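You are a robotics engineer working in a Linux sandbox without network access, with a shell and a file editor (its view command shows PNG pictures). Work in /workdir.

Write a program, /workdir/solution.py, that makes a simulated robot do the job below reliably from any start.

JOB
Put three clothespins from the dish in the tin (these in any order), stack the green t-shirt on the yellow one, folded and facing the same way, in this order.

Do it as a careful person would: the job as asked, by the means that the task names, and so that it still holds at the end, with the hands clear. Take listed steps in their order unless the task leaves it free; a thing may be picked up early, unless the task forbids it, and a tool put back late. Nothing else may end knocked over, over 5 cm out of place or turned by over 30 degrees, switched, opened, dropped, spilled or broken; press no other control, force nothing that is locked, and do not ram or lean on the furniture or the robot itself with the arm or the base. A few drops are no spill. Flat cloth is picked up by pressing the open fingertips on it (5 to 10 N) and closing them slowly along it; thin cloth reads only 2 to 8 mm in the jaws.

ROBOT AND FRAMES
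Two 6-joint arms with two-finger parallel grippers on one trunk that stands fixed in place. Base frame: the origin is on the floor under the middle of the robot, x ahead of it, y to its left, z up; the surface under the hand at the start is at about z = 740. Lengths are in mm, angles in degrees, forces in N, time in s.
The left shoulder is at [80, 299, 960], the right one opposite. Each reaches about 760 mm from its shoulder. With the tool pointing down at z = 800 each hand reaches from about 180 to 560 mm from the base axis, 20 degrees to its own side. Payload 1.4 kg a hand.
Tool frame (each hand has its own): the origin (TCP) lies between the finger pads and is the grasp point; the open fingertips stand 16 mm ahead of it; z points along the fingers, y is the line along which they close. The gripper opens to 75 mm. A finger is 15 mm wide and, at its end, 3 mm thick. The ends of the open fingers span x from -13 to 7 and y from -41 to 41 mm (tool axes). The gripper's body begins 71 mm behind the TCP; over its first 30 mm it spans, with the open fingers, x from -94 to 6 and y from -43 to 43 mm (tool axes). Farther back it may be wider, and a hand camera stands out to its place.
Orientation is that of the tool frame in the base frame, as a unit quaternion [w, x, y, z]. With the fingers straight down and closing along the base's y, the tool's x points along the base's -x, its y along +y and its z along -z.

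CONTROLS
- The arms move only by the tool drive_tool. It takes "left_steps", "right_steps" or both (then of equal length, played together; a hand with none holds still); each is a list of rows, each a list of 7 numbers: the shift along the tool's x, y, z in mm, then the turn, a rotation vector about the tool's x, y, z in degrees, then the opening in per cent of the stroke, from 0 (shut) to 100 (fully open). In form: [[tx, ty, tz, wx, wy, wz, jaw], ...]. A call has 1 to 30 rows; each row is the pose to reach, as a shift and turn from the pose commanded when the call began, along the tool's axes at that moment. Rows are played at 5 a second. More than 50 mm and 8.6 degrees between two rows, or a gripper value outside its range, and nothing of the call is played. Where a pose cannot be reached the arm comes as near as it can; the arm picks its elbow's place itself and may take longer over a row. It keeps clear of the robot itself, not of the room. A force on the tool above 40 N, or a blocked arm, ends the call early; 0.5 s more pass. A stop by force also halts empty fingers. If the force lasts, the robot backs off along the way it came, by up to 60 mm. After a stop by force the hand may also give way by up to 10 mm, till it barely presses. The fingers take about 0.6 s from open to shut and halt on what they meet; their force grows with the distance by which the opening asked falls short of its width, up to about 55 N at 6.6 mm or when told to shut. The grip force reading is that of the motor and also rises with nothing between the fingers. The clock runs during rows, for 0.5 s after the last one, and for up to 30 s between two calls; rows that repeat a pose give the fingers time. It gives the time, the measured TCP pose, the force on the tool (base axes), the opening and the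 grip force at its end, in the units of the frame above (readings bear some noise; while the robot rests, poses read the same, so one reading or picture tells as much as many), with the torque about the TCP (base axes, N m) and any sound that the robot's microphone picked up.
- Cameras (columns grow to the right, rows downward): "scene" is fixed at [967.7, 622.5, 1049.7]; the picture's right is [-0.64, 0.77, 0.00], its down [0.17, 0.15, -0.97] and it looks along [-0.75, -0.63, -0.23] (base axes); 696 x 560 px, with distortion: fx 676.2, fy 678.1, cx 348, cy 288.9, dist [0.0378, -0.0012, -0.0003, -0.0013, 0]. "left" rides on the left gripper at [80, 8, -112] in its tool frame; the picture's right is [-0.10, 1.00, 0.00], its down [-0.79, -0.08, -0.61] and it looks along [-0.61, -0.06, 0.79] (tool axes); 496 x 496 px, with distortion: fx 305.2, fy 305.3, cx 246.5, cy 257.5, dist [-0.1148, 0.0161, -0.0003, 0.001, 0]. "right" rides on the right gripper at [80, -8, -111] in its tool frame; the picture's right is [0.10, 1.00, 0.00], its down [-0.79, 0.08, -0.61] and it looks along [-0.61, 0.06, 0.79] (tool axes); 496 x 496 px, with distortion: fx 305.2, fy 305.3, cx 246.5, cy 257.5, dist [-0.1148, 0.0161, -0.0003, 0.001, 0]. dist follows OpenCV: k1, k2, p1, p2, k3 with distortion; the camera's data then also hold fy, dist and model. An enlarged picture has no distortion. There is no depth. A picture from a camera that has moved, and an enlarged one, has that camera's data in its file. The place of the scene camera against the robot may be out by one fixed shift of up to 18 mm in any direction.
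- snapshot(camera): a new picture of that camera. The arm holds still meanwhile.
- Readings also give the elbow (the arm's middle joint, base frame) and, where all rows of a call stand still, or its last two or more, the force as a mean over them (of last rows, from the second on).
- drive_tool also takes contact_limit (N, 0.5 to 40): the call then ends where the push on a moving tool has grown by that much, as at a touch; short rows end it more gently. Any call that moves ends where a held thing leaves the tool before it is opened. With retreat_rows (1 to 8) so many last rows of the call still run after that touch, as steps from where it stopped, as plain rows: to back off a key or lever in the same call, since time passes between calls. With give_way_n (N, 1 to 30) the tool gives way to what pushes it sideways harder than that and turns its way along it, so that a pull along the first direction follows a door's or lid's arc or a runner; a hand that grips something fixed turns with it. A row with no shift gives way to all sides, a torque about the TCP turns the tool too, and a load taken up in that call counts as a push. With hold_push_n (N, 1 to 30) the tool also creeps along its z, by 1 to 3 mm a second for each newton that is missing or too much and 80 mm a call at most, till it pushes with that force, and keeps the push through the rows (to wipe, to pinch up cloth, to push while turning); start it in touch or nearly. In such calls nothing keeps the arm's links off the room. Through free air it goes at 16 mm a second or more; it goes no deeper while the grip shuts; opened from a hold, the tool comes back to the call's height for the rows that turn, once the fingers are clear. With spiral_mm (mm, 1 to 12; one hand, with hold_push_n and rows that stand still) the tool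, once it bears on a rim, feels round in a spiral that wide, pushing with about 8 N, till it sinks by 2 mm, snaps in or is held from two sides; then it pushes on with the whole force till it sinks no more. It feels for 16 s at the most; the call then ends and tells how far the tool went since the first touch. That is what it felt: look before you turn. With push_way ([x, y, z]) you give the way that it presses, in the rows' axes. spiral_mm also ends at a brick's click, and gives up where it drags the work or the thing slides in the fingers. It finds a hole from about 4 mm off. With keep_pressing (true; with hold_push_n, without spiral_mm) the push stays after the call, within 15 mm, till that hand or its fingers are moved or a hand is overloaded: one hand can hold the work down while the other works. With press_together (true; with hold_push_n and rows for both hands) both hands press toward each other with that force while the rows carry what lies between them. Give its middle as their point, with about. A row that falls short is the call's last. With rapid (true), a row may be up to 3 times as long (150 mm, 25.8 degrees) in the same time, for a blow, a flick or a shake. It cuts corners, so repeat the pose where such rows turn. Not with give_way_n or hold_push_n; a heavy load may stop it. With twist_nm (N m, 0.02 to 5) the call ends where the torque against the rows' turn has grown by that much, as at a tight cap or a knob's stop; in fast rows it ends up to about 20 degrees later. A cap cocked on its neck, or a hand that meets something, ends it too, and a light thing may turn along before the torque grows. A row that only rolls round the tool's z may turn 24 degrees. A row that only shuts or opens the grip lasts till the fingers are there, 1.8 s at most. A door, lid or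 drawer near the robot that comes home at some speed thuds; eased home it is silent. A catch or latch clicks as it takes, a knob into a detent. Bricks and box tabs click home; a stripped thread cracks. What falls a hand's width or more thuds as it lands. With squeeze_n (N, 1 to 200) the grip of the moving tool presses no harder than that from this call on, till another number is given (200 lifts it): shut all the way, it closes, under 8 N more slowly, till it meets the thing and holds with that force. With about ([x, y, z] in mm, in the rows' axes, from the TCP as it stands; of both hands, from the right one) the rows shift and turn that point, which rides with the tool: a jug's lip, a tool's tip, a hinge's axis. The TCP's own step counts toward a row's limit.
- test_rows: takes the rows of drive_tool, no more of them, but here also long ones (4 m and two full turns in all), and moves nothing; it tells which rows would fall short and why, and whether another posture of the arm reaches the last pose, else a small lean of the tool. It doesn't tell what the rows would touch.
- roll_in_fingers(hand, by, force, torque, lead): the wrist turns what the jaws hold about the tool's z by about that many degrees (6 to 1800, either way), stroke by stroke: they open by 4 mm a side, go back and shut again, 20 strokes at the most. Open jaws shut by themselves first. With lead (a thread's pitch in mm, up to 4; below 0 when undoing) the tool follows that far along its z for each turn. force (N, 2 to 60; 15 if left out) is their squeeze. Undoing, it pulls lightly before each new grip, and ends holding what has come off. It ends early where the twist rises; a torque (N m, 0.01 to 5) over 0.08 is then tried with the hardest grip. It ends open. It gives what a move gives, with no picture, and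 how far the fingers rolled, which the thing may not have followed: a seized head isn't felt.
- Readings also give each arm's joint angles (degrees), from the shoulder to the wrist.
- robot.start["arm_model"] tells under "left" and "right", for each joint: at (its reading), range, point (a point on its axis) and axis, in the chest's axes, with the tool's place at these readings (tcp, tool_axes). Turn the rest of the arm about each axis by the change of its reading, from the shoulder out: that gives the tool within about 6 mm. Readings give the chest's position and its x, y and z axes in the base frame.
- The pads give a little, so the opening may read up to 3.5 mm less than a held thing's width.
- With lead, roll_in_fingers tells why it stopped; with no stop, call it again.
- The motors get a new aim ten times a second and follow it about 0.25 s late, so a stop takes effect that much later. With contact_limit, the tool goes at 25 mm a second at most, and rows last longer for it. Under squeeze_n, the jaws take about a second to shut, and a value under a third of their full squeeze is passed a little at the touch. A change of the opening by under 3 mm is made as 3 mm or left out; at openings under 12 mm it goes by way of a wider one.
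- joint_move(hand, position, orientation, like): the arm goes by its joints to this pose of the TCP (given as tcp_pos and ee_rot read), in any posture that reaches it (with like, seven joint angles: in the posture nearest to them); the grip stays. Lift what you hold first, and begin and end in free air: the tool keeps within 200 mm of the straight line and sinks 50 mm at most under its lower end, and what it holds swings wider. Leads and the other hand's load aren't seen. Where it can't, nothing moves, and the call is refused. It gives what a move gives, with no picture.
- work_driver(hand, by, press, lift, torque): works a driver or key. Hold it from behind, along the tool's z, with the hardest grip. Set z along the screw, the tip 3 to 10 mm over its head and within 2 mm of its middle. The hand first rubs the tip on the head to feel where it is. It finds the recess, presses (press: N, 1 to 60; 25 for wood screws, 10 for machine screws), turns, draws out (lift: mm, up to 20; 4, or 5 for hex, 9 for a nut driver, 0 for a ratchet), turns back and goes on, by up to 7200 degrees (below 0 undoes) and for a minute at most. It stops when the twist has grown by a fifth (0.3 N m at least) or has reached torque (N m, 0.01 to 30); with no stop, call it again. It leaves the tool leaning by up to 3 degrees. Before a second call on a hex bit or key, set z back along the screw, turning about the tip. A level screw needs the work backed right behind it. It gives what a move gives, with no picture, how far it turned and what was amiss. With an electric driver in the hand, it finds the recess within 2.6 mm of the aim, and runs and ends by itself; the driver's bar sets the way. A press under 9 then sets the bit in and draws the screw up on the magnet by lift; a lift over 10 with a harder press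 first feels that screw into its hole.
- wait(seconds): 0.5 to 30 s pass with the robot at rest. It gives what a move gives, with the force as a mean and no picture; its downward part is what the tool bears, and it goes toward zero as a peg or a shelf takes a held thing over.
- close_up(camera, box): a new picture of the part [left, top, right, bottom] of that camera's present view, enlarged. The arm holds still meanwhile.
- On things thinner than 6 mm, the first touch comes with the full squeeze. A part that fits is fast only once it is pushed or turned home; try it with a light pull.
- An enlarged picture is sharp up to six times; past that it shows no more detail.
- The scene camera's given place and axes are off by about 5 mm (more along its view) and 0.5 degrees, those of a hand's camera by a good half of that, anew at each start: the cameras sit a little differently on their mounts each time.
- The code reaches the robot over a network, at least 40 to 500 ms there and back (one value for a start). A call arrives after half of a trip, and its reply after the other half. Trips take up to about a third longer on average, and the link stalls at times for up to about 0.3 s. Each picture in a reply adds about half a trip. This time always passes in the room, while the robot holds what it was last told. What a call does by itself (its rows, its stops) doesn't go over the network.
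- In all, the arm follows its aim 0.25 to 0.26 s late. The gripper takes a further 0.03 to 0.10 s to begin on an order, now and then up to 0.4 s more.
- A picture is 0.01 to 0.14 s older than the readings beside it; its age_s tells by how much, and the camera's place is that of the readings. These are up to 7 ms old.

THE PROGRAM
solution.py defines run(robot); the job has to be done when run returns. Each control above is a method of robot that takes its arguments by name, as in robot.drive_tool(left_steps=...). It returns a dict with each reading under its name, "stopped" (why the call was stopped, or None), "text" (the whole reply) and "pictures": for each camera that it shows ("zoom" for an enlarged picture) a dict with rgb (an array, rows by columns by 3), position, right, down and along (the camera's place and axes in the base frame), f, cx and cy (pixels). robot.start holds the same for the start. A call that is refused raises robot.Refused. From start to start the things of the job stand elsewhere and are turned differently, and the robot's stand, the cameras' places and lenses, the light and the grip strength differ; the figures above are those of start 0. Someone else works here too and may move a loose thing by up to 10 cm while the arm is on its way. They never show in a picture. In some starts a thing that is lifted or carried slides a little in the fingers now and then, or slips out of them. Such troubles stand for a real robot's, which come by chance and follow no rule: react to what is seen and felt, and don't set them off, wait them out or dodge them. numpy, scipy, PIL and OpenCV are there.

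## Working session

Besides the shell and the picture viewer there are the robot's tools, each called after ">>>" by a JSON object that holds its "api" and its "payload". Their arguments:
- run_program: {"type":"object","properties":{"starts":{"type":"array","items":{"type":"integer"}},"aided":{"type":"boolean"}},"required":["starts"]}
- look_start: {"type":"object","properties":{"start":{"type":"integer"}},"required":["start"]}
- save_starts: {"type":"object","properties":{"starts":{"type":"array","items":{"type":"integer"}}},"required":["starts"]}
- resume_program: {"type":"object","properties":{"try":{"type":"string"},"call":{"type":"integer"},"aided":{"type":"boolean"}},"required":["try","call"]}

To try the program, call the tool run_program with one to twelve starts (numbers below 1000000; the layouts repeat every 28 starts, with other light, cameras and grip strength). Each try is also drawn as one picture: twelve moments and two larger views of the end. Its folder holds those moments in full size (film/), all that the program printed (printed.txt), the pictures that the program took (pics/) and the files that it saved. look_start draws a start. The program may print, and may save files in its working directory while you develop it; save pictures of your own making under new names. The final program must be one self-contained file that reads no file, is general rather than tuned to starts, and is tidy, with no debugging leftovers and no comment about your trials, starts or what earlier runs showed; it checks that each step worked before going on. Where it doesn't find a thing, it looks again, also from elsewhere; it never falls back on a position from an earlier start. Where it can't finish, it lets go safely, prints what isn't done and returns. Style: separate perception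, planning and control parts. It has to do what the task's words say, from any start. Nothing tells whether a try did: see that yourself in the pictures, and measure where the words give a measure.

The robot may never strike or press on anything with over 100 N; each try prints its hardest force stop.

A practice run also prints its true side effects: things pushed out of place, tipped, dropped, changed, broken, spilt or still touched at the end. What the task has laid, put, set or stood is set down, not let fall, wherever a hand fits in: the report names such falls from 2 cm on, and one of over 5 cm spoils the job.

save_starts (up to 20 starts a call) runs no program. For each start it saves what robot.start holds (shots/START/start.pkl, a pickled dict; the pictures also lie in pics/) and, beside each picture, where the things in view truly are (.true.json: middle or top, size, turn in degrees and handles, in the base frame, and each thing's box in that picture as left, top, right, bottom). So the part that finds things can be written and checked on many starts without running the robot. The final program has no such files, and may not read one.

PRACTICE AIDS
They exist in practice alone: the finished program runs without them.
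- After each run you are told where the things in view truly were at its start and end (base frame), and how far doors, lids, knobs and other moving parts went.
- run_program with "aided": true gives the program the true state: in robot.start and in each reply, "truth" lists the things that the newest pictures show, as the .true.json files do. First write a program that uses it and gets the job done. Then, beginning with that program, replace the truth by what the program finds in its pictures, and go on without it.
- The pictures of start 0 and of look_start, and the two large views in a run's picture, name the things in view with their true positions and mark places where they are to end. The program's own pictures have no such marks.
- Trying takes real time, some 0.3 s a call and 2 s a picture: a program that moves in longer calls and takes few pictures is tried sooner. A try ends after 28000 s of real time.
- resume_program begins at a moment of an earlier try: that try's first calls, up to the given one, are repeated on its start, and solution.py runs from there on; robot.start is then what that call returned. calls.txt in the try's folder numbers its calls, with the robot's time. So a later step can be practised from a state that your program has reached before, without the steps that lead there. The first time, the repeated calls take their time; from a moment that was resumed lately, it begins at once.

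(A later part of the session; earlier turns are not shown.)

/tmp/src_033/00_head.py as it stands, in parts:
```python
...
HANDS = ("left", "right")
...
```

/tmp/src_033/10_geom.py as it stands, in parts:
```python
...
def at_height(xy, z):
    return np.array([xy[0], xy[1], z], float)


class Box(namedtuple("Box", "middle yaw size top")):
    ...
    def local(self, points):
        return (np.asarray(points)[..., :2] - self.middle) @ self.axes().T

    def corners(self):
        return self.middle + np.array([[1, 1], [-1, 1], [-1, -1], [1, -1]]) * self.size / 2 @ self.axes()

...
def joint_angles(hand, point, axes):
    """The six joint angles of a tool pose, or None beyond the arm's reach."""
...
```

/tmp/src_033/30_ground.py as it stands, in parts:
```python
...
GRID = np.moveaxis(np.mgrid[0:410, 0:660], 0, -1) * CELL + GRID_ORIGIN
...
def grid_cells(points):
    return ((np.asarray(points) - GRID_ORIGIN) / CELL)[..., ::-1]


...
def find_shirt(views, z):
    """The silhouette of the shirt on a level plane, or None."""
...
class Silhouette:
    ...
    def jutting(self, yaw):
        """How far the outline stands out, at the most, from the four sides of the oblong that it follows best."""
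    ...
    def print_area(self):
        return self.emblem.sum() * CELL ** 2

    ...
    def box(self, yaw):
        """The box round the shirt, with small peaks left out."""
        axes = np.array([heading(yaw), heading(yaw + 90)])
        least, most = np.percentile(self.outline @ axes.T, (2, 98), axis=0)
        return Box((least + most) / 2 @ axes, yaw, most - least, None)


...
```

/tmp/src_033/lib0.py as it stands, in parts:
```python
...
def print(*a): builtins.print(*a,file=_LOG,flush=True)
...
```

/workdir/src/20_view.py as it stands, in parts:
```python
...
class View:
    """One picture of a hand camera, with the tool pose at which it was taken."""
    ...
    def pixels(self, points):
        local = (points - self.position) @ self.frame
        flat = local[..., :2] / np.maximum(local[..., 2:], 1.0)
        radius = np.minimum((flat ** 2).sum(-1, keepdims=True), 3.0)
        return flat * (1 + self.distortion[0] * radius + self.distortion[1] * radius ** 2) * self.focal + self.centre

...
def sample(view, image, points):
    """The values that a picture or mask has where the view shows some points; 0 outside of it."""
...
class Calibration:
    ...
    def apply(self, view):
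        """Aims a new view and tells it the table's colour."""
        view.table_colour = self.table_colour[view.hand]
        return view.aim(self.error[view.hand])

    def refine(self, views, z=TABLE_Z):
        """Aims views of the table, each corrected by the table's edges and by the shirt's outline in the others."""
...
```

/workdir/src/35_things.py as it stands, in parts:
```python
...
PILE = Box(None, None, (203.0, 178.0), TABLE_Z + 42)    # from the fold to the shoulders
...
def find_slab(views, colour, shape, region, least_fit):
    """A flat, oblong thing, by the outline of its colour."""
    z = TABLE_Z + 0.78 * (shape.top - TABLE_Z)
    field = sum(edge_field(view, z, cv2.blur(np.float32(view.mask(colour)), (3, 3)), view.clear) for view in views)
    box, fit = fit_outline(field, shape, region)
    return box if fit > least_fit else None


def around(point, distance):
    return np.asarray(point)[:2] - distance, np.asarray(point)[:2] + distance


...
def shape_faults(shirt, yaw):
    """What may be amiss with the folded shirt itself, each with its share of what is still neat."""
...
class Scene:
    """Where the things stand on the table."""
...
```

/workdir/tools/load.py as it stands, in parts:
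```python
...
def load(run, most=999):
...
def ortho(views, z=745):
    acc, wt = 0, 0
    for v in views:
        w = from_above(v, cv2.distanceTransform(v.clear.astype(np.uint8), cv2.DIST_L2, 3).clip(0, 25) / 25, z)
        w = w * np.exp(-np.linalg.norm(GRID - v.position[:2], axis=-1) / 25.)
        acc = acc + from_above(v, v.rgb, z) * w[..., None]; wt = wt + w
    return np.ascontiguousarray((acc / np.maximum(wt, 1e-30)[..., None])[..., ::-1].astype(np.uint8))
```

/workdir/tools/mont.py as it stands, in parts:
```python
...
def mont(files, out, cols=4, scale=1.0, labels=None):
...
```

View /workdir/v/e1.png

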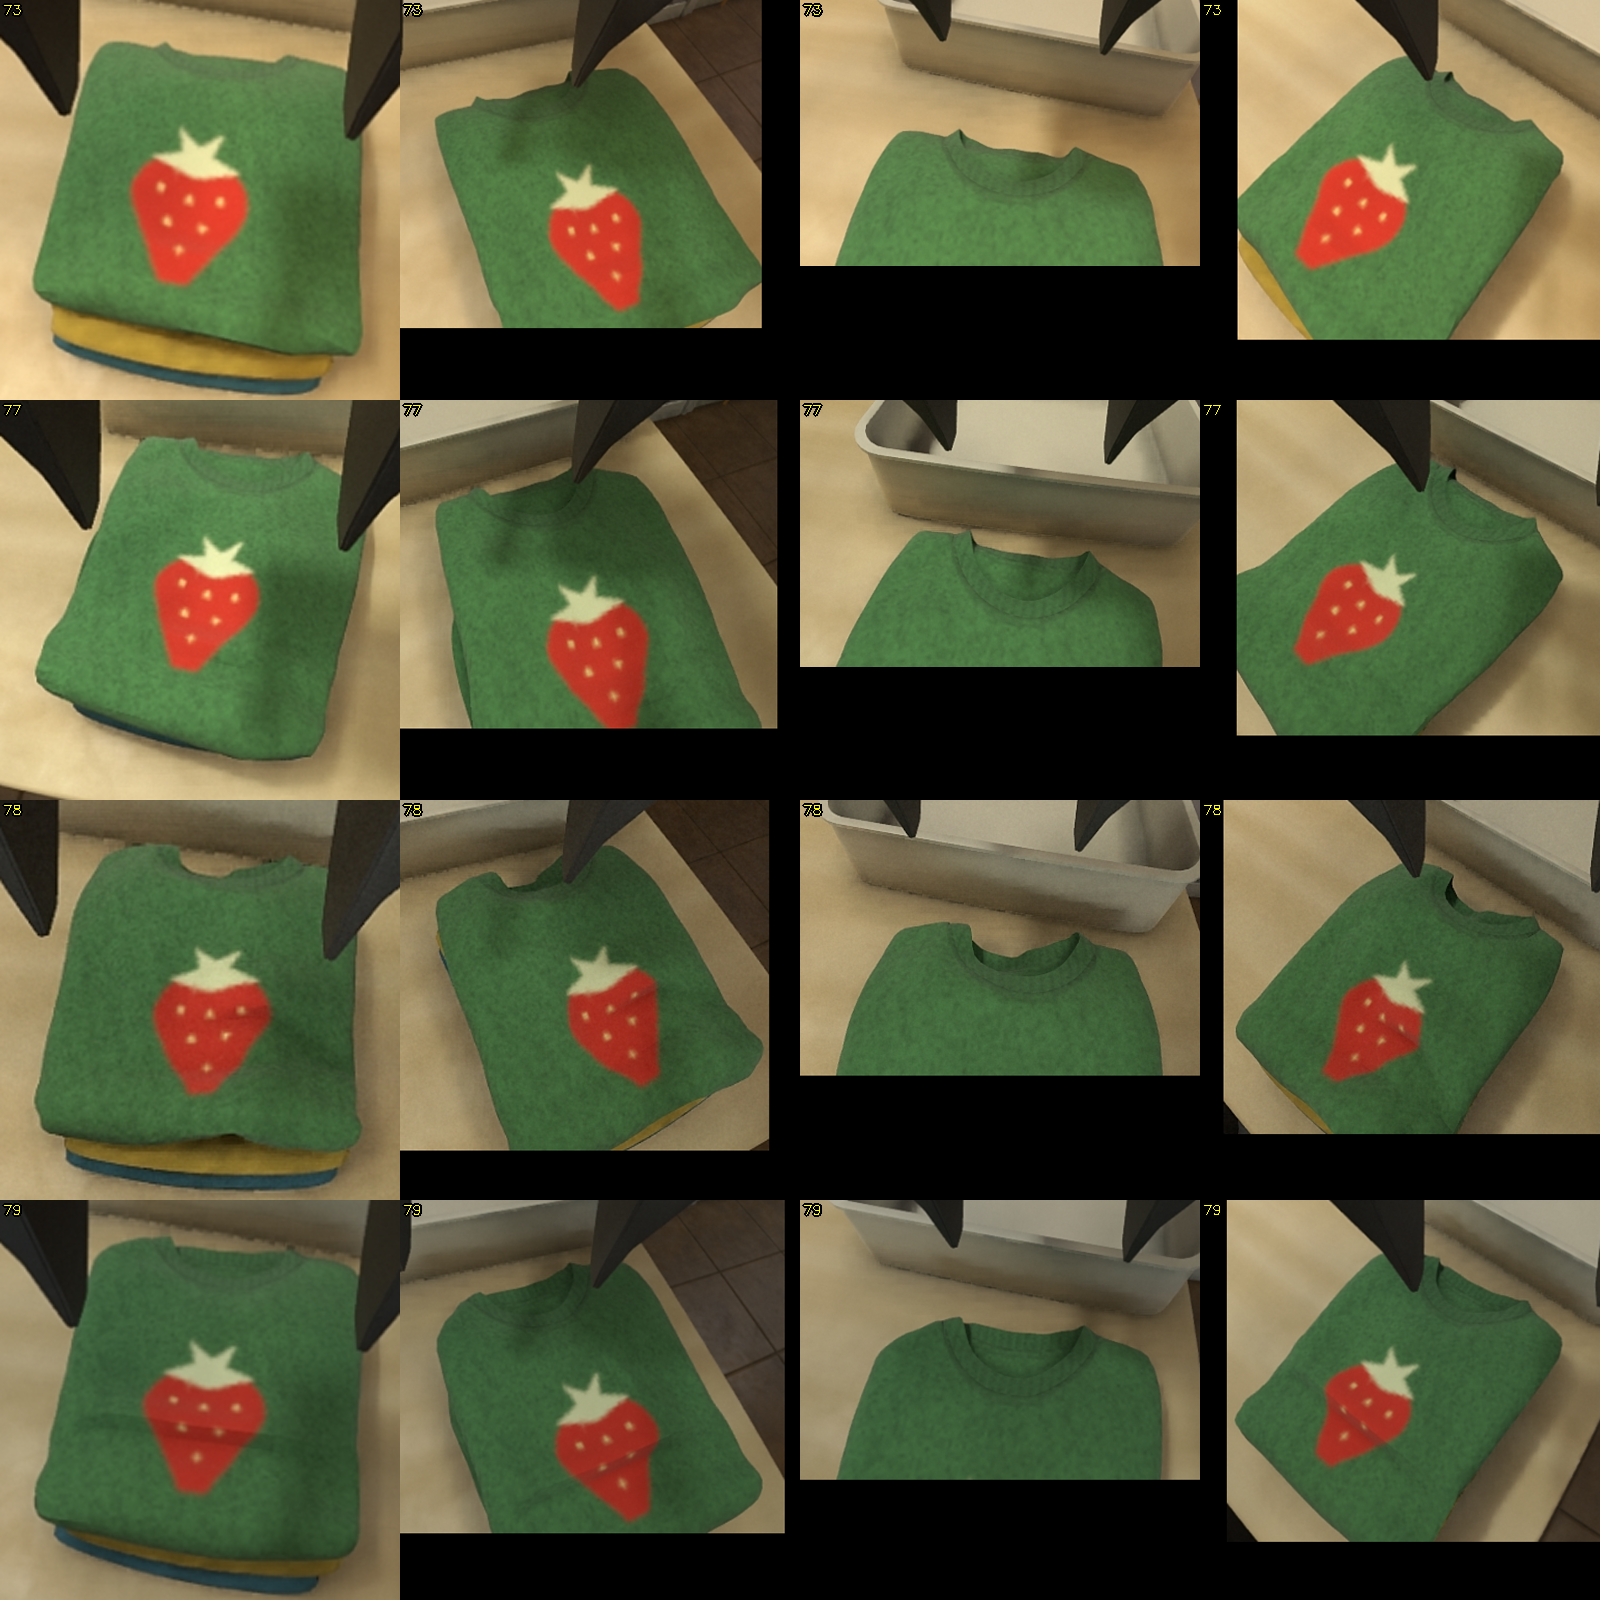

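View /workdir/v/e2.png

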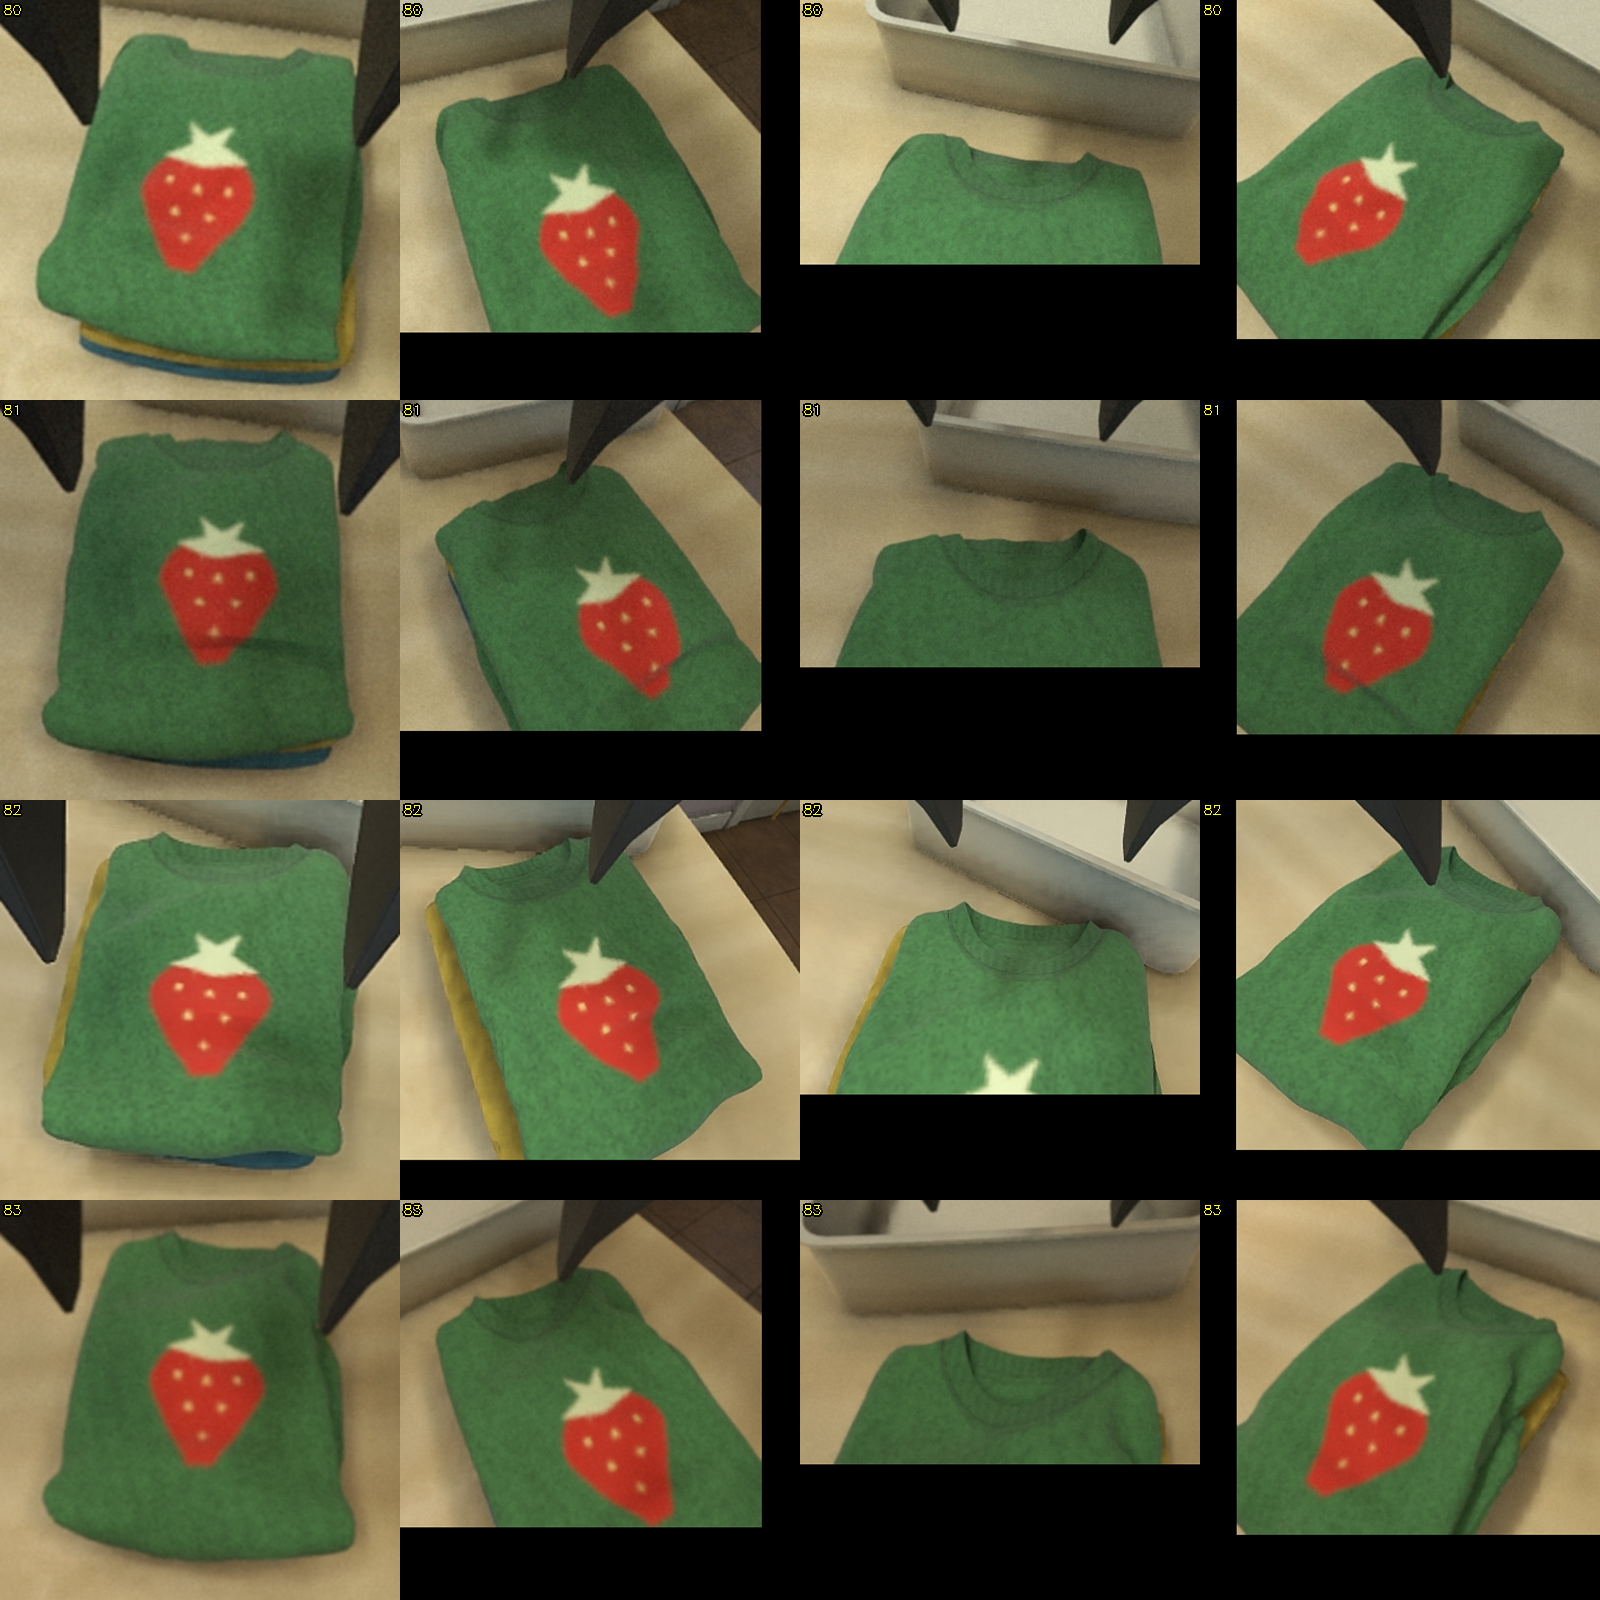

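View /workdir/v/e3.png

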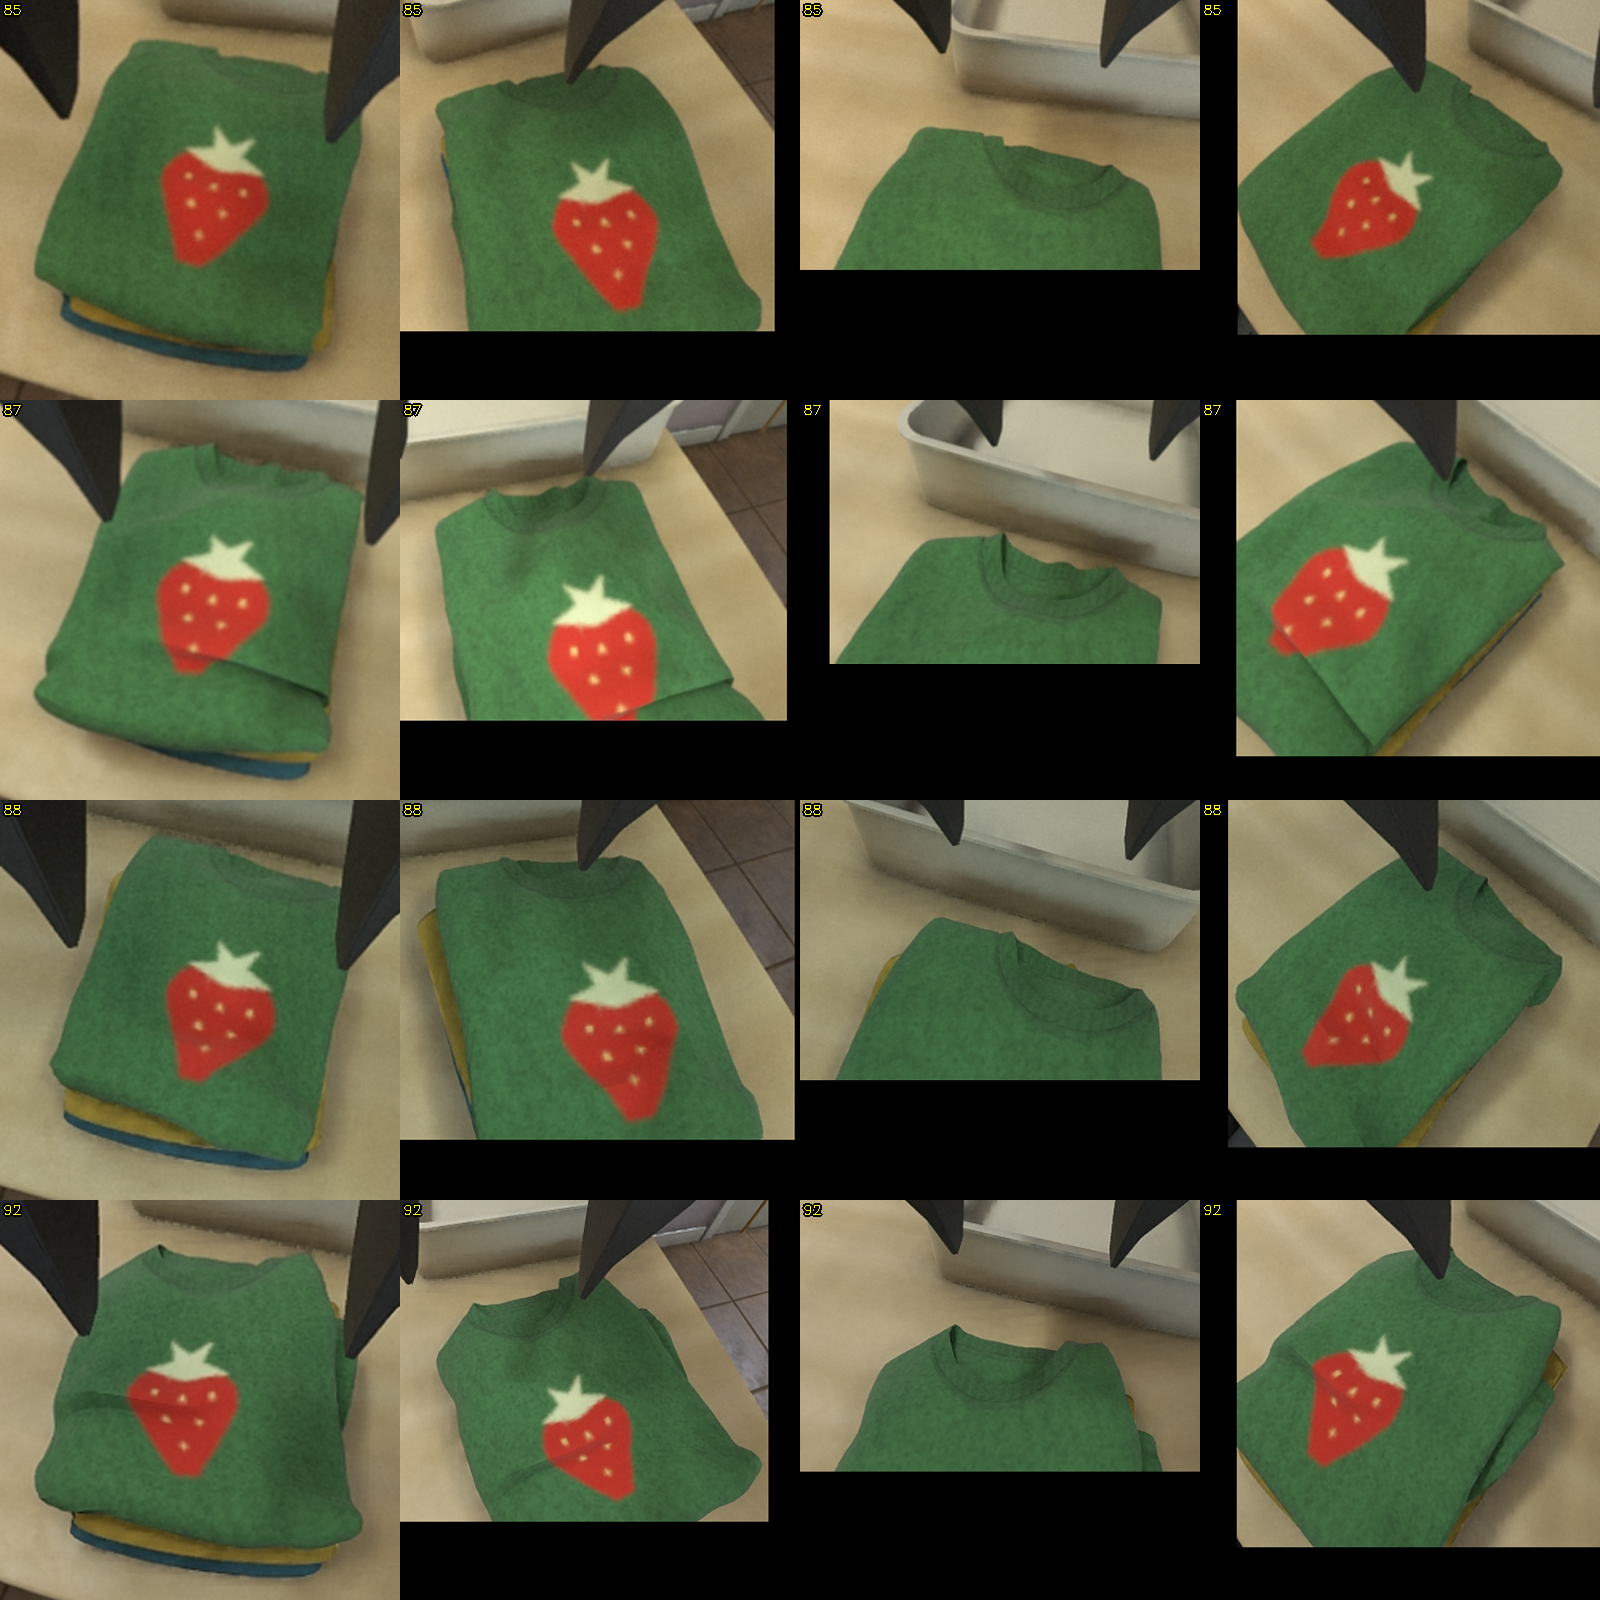

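```bash
cd /workdir && cat > tools/measure.py <<'EOF'
"""measure.py RUN...: neatness of the last stack of clean runs, and the last view of the tin"""
exec(open('/workdir/tools/load.py').read())
st=pickle.load(open('/workdir/shots/0/start.pkl','rb')) if os.path.exists('/workdir/shots/0/start.pkl') else pickle.load(open('/workdir/shots/1/start.pkl','rb'))
MOUNT={}
for h in HANDS:
    p=st['pictures'][h]; A=Rotation.from_quat(np.roll(st[h+'_ee_rot'],-1)).as_matrix()
    MOUNT[h]=(A.T@np.column_stack([p['right'],p['down'],p['along']]),(np.array(p['position'])-st[h+'_tcp_pos'])@A)
def files(R): return [f for f in sorted(glob.glob(R+'/pics/*.png'),key=lambda f:int(os.path.basename(f).split('_')[0])) if not os.path.basename(f).startswith('000')]
def mk(f):
    h='left' if 'left' in f else 'right'; p=json.load(open(f[:-3]+'json')); p['rgb']=cv2.imread(f)[...,::-1].copy()
    A=Rotation.from_matrix(np.column_stack([p['right'],p['down'],p['along']])@MOUNT[h][0].T).as_matrix(); P=np.array(p['position'])-A@MOUNT[h][1]
    q=joint_angles(h,P,A); v=View(h,p,P,A,q if q is not None else np.zeros(6),75.); v.n=int(os.path.basename(f).split('_')[0]); return v
def scene_from(R):
    F=files(R); return Scene([mk(f) for f in F[:12]]),F
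if __name__=='__main__':
  ims=[];L=[];tins=[]
  for R in sys.argv[2:]:
    sc,F=scene_from(R); views=[sc.calibration.refine([mk(f)])[0] for f in [f for f in F if 'right' in f][-4:]]
    sh=find_shirt(views,794); box=min((sh.box(sc.pile.yaw+m) for m in range(-14,15)),key=lambda b:np.prod(b.size))
    fs=shape_faults(sh,sc.pile.yaw)
    print(R[-7:],'size',box.size,'mid',box.middle,'yaw',round(box.yaw),'jut',round(sh.jutting(box.yaw),1),'fill',round(sh.area/np.prod(box.size),2),'print',sh.print_area(),box.local(GRID[sh.emblem].mean(0)),np.array([100*s for s,_ in fs]).round(),flush=True)
    im=ortho(views,794); cv2.polylines(im,[grid_cells(box.corners()).astype(np.int32)],True,(255,255,255),1); c=grid_cells(box.middle).astype(int)
    ims.append(cv2.resize(im[c[1]-80:c[1]+80,max(c[0]-80,0):c[0]+80][::-1,::-1],(400,400),interpolation=cv2.INTER_CUBIC)); L.append(R.split('start')[1])
    for f in [f for f in F if 'left' in f][::-1]:
        p=json.load(open(f[:-3]+'json'))
        if np.linalg.norm(np.array(p['position'][:2])-sc.tin.middle)<230 and p['along'][2]<-0.55:
            v=sc.calibration.apply(mk(f)); pts=at_height(sc.tin.middle,760)+np.array([[a,b,0] for a in(-50,0,50) for b in(-50,0,50)])
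            if sample(v,v.clear,pts).all():
                u,w=v.pixels(at_height(sc.tin.middle,760)).astype(int); im=cv2.copyMakeBorder(cv2.imread(f),90,90,90,90,0)[w+10:w+170,u+10:u+170]
                tins.append(cv2.resize(im[::-1,::-1],(260,260),interpolation=cv2.INTER_CUBIC)); L[-1]+=f' ({v.n})'; break
  mont(ims,sys.argv[1]+'_top.png',3,1.0,L); mont(tins,sys.argv[1]+'_tin.png',6,1.0,L)
EOF
(timeout 550 python3 tools/measure.py v/m1 runs/033_start{73,77,78,79,80,81} > /tmp/m1.txt 2>&1 &  timeout 550 python3 tools/measure.py v/m2 runs/033_start{82,83,85,87,88,92} > /tmp/m2.txt 2>&1; wait); cat /tmp/m1.txt /tmp/m2.txt; python3 -c "
import cv2,numpy as np
cv2.imwrite('v/m_top.png',np.hstack([cv2.imread('v/m1_top.png'),cv2.imread('v/m2_top.png')])); cv2.imwrite('v/m_tin.png',np.vstack([cv2.imread('v/m1_tin.png'),cv2.imread('v/m2_tin.png')]))"
```

```text
start73 size [212. 194.] mid [ 438. -383.] yaw 0 jut 5.8 fill 0.95 print 2920.0 [-38.5   4.4] [68. 39. 24. 21.]
start77 size [239.5 198.2] mid [ 436.9 -385.8] yaw -7 jut 10.3 fill 0.92 print 3060.0 [-39.    4.1] [42. 69. 12. 39.]
start78 size [217.6 193.4] mid [ 429.3 -408. ] yaw 1 jut 6.3 fill 0.91 print 2836.0 [-42.9  -1.5] [46. 43. 32. 11.]
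start79 size [224. 196.] mid [ 402. -284.] yaw 0 jut 8.9 fill 0.93 print 2960.0 [-42.6  -0.2] [28. 59. 21. 22.]
start80 size [230.6 190. ] mid [ 449.  -410.3] yaw -6 jut 9.0 fill 0.92 print 2964.0 [-32.    7.9] [ 7. 60. 21. 38.]
start81 size [238.6 179.9] mid [ 430.  -332.9] yaw 2 jut 10.2 fill 0.92 print 2772.0 [-29.8  -5.7] [38. 68. 37. 27.]
start82 size [236.4 174.2] mid [ 471.3 -469.9] yaw 5 jut 7.7 fill 0.92 print 2732.0 [-34.9   2.7] [59. 52. 41. 16.]
start83 size [236.2 180.2] mid [ 447.1 -355.1] yaw -11 jut 6.3 fill 0.93 print 3016.0 [-27.   -1.9] [35. 42. 16. 16.]
start85 size [223.3 190.4] mid [ 424.6 -348. ] yaw -3 jut 4.9 fill 0.95 print 3016.0 [-31.1  -3.6] [23. 33. 16. 25.]
start87 size [233.1 182.1] mid [ 437.7 -374.1] yaw -1 jut 8.0 fill 0.93 print 2868.0 [-32.   -2.7] [28. 53. 29. 13.]
start88 size [216.4 180.4] mid [ 431.6 -450.7] yaw -8 jut 7.1 fill 0.93 print 2780.0 [-42.8 -13.9] [50. 47. 37. 66.]
start92 size [222.4 202. ] mid [ 434.4 -394.7] yaw 6 jut 9.3 fill 0.9 print 2912.0 [-40.8  11.1] [52. 62. 25. 53.]
```

View /workdir/v/m_top.png

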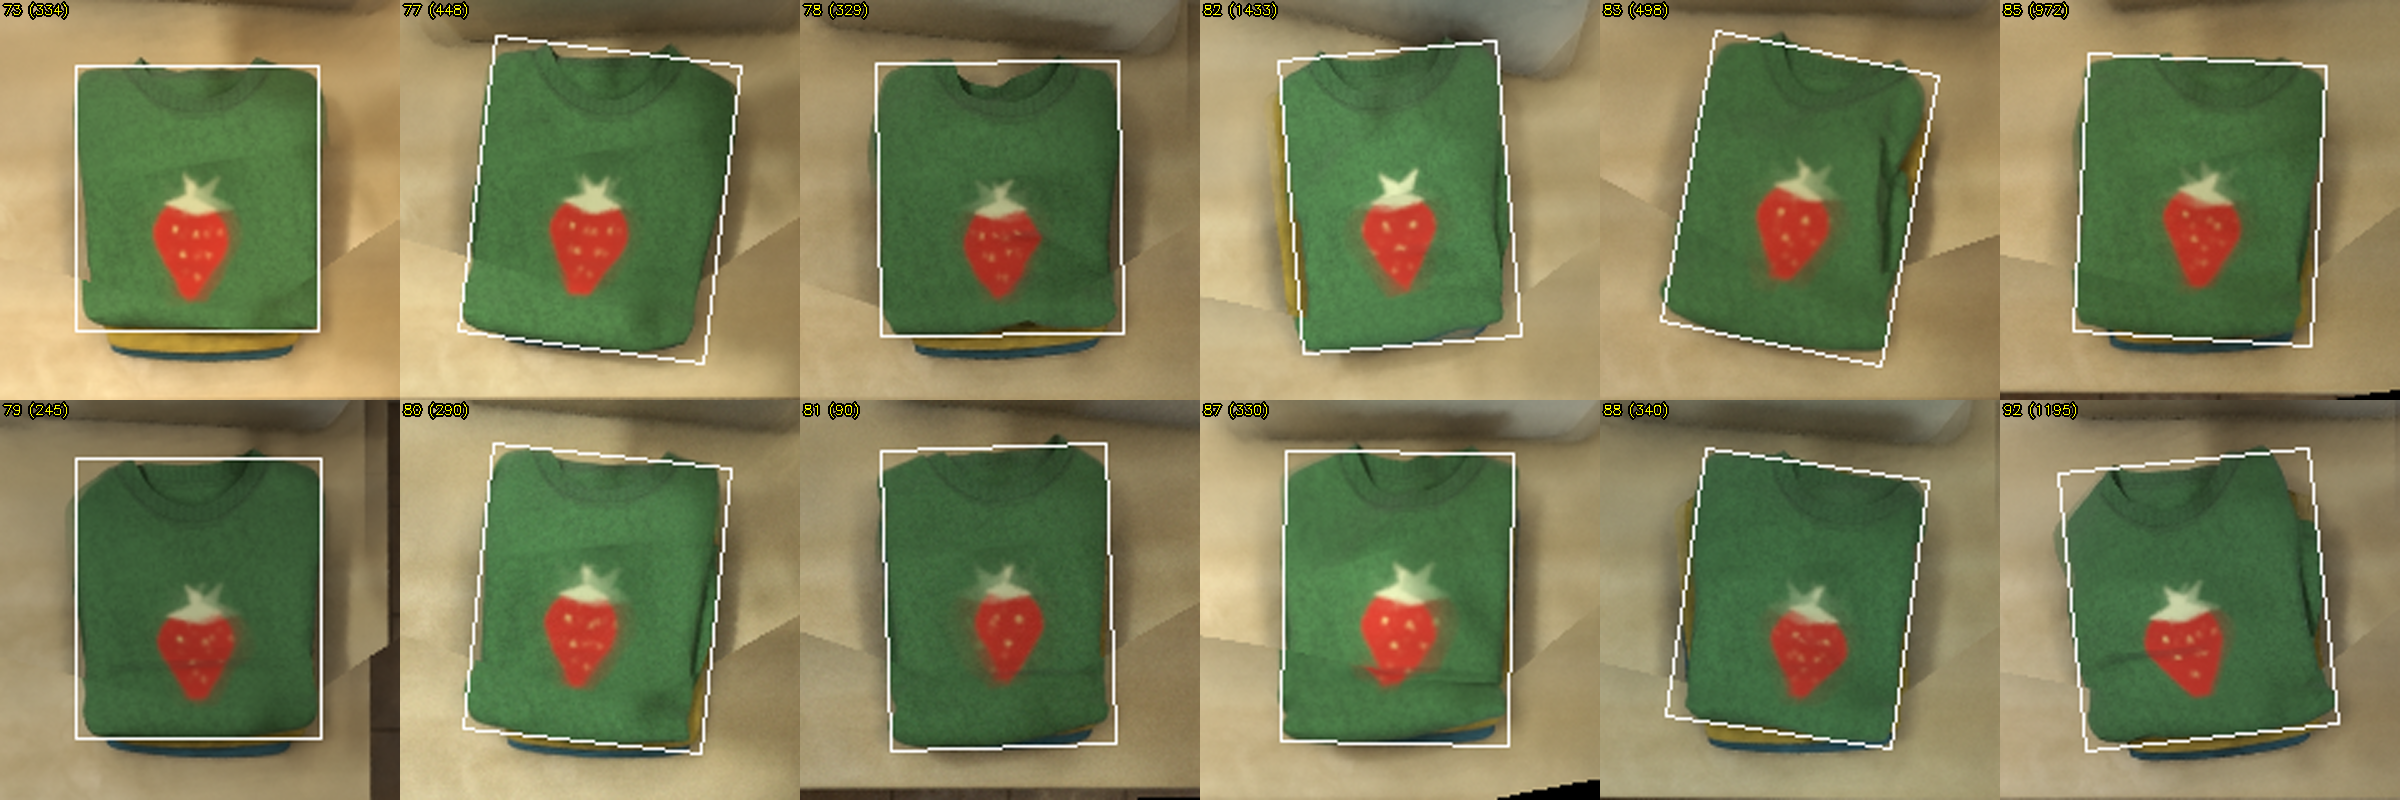

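View /workdir/v/m_tin.png

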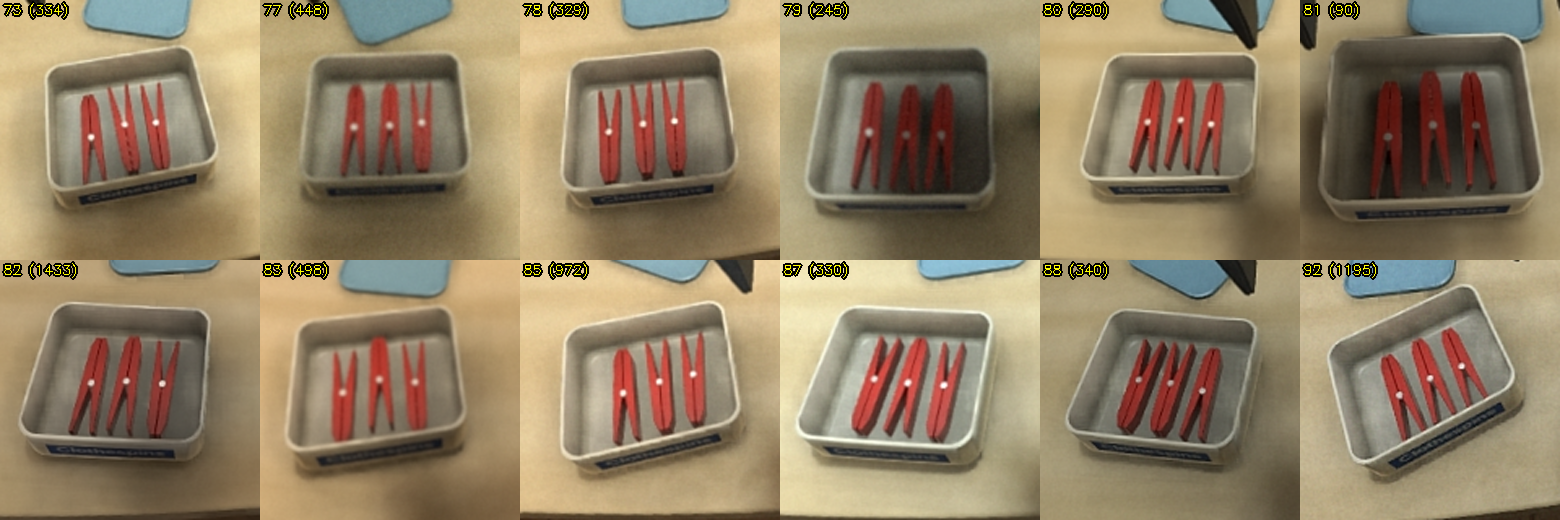

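```bash
cd /workdir && cat > /tmp/p82.py <<'EOF'
import sys; __name__='x'; exec(open('tools/measure.py').read())
R='runs/033_start82'; sc,F=scene_from(R); print('survey',sc.pile.middle,sc.pile.yaw,sc.basket and sc.basket.middle)
k=12; out=[]
while k<len(F)-3:
    ns=[int(os.path.basename(f).split('_')[0]) for f in F[k:k+4]]
    if all('right' in f for f in F[k:k+4]):
        P=[json.load(open(f[:-3]+'json')) for f in F[k:k+4]]
        z=[p['position'][2] for p in P]
        if all(p['position'][1]<-150 for p in P) and 1085<z[0]<1130 and z[2]<z[1]-15 and z[2]<z[3]-15:
            views=[sc.calibration.refine([mk(f)])[0] for f in F[k:k+4]]
            sh=find_shirt(views,794); mid=np.array(P[2]['position'][:2])-[30,0]
            if sh is not None and np.linalg.norm(sh.middle-mid)<90:
                box=min((sh.box(sc.pile.yaw+m) for m in range(-14,15)),key=lambda b:np.prod(b.size)); fs=shape_faults(sh,sc.pile.yaw)
                print(ns[0],'green',box.middle,round(box.yaw),box.size,np.array([100*s for s,_ in fs]).round(),flush=True)
                im=ortho(views,794); c=grid_cells(box.middle).astype(int); out.append((cv2.resize(im[c[1]-80:c[1]+80,max(c[0]-80,0):c[0]+80][::-1,::-1],(320,320),interpolation=cv2.INTER_CUBIC),ns[0]))
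            else:
                p=find_slab(views,'yellow',PILE,around(mid,200),0.3); print(ns[0],'yellow',p and (p.middle,p.yaw),flush=True)
            k+=3
    k+=1
mont([o[0] for o in out],'v/p82.png',5,1.0,[o[1] for o in out])
EOF
timeout 400 python3 /tmp/p82.py; cat runs/033_start85/printed.txt | cut -c1-150; grep -vE "drive_tool$|snapshot$|wait$" runs/033_start85/calls.txt | cut -c1-200 | head; grep -vE "drive_tool$|snapshot$|wait$" runs/033_start92/calls.txt | cut -c1-200 | head -5
```

```text
survey [ 432. -468.] 8.75 [ 752. -462.]
227 yellow (array([ 432., -470.]), np.float64(8.0))
239 yellow (array([ 418., -350.]), np.float64(11.25))
265 green [ 419.3 -358.2] 14 [228.9 182.6] [26. 94. 48. 44.]
605 yellow (array([ 440., -462.]), np.float64(9.5))
616 yellow (array([ 428., -354.]), np.float64(12.0))
641 green [ 429.9 -363.6] 16 [213.7 185.4] [61. 82. 74. 10.]
940 yellow (array([ 448., -458.]), np.float64(9.5))
952 yellow (array([ 438., -342.]), np.float64(10.5))
976 green [ 435.9 -340.7] 12 [237.3 172.7] [65. 88. 36. 61.]
988 green [ 458.  -455.6] 9 [236.1 172.1] [68. 80. 53. 70.]
1177 yellow (array([ 460., -456.]), np.float64(7.25))
1188 yellow (array([ 450., -330.]), np.float64(8.75))
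1213 green [ 444.4 -332.5] 8 [233.4 181.3] [31. 77. 40. 29.]
1224 green [ 461.9 -457.8] 5 [234.  180.8] [33. 88. 57. 41.]
1414 yellow (array([ 470., -454.]), np.float64(5.5))
1425 yellow (array([ 458., -302.]), np.float64(6.5))
1449 green [ 455.5 -311.6] 8 [236.6 176. ] [52. 47. 15. 26.]
1461 green [ 471.3 -469.9] 5 [236.4 174.2] [59. 52. 41. 16.]
Trying again: the t-shirt's sides are not folded in.
Trying again: the t-shirt's lowest corner was not caught.
Trying again: a move was stopped: left hand out of reach, approached as far as the arm can.
Could not set down: a move was stopped: left hand out of reach, approached as far as the arm can.
Could not set down: a move was stopped: left hand out of reach, approached as far as the arm can.
The left hand is not clear: a move was stopped: stopped in row 3 (left hand): the arm was blocked (arm near the other arm); the commanded pose is now 
Trying again: a move was stopped: right hand out of reach, approached as far as the arm can.
```

View /workdir/v/p82.png

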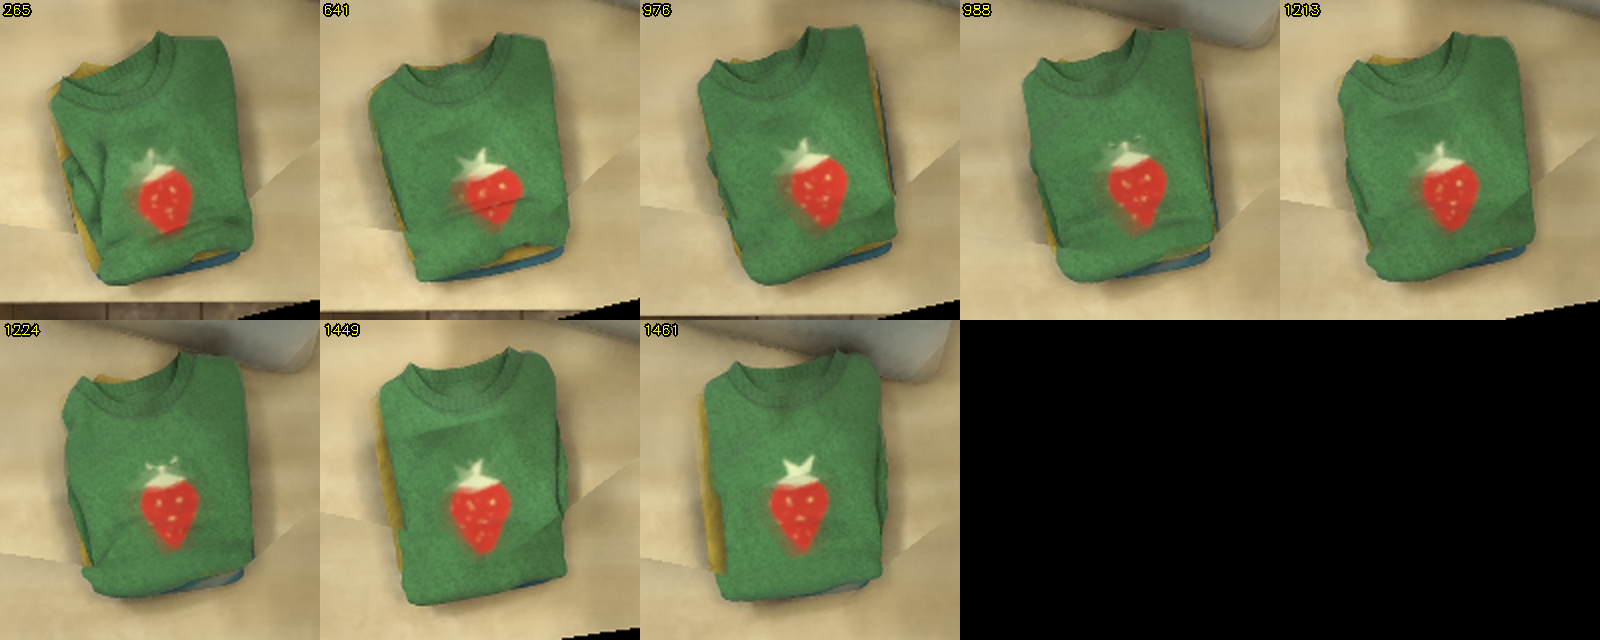

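```bash
cd /workdir; cat > /tmp/p85.py <<'EOF'
import sys; __name__='x'; exec(open('tools/measure.py').read())
R=sys.argv[1]; F=files(R); calls=[l.split() for l in open(R+'/calls.txt')]
snaps=[(int(c[0]),float(c[1])) for c in calls if c[-1]=='snapshot']; print(len(snaps),len(F))
prev=0; line=[]
for (n,t),f in zip(snaps,F):
    p=json.load(open(f[:-3]+'json'))
    if n-prev>int(sys.argv[2]): line.append(f"{prev}->{n}@{t:.0f}s:{os.path.basename(f)[:-4]}")
    prev=n
print(' '.join(line))
EOF
python3 /tmp/p85.py runs/033_start85 5; head -3 runs/033_start85/calls.txt; cat runs/033_start85/printed.txt | head -3 | cut -c1-80
```

```text
310 310
27->33@57s:040_left 45->51@88s:063_left 63->69@120s:086_left 97->109@189s:133_left 127->138@240s:166_left 145->157@274s:187_left 164->175@302s:207_left 182->189@325s:222_right 189->195@337s:229_left 202->209@362s:244_right 209->215@373s:251_left 222->228@393s:265_left 235->242@416s:280_right 242->248@428s:286_left 274->283@490s:324_left 301->311@542s:354_left 318->330@572s:374_left 337->352@606s:397_left 359->373@636s:419_left 380->390@663s:436_left 408->417@716s:465_left 424->436@745s:485_left 473->482@824s:532_left 501->512@879s:564_left 531->541@930s:594_left 548->560@961s:613_left 578->588@1011s:642_left 595->602@1031s:657_left 609->616@1052s:671_left 635->646@1104s:702_left 664->676@1157s:733_left 683->696@1188s:753_left 703->714@1218s:772_left 732->741@1270s:800_left 748->762@1302s:821_left 780->788@1357s:848_left 807->817@1412s:878_left 824->838@1443s:899_left 845->856@1471s:917_left 863->870@1494s:932_right 870->876@1506s:938_left 883->890@1531s:952_right 890->896@1544s:958_left 903->909@1565s:972_left 925->934@1611s:997_right
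1 0.1 s snapshot
2 0.4 s snapshot
3 2.4 s drive_tool
Trying again: the t-shirt's sides are not folded in.
Trying again: the t-shirt's lowest corner was not caught.
Trying again: a move was stopped: left hand out of reach, approached as far as t
```

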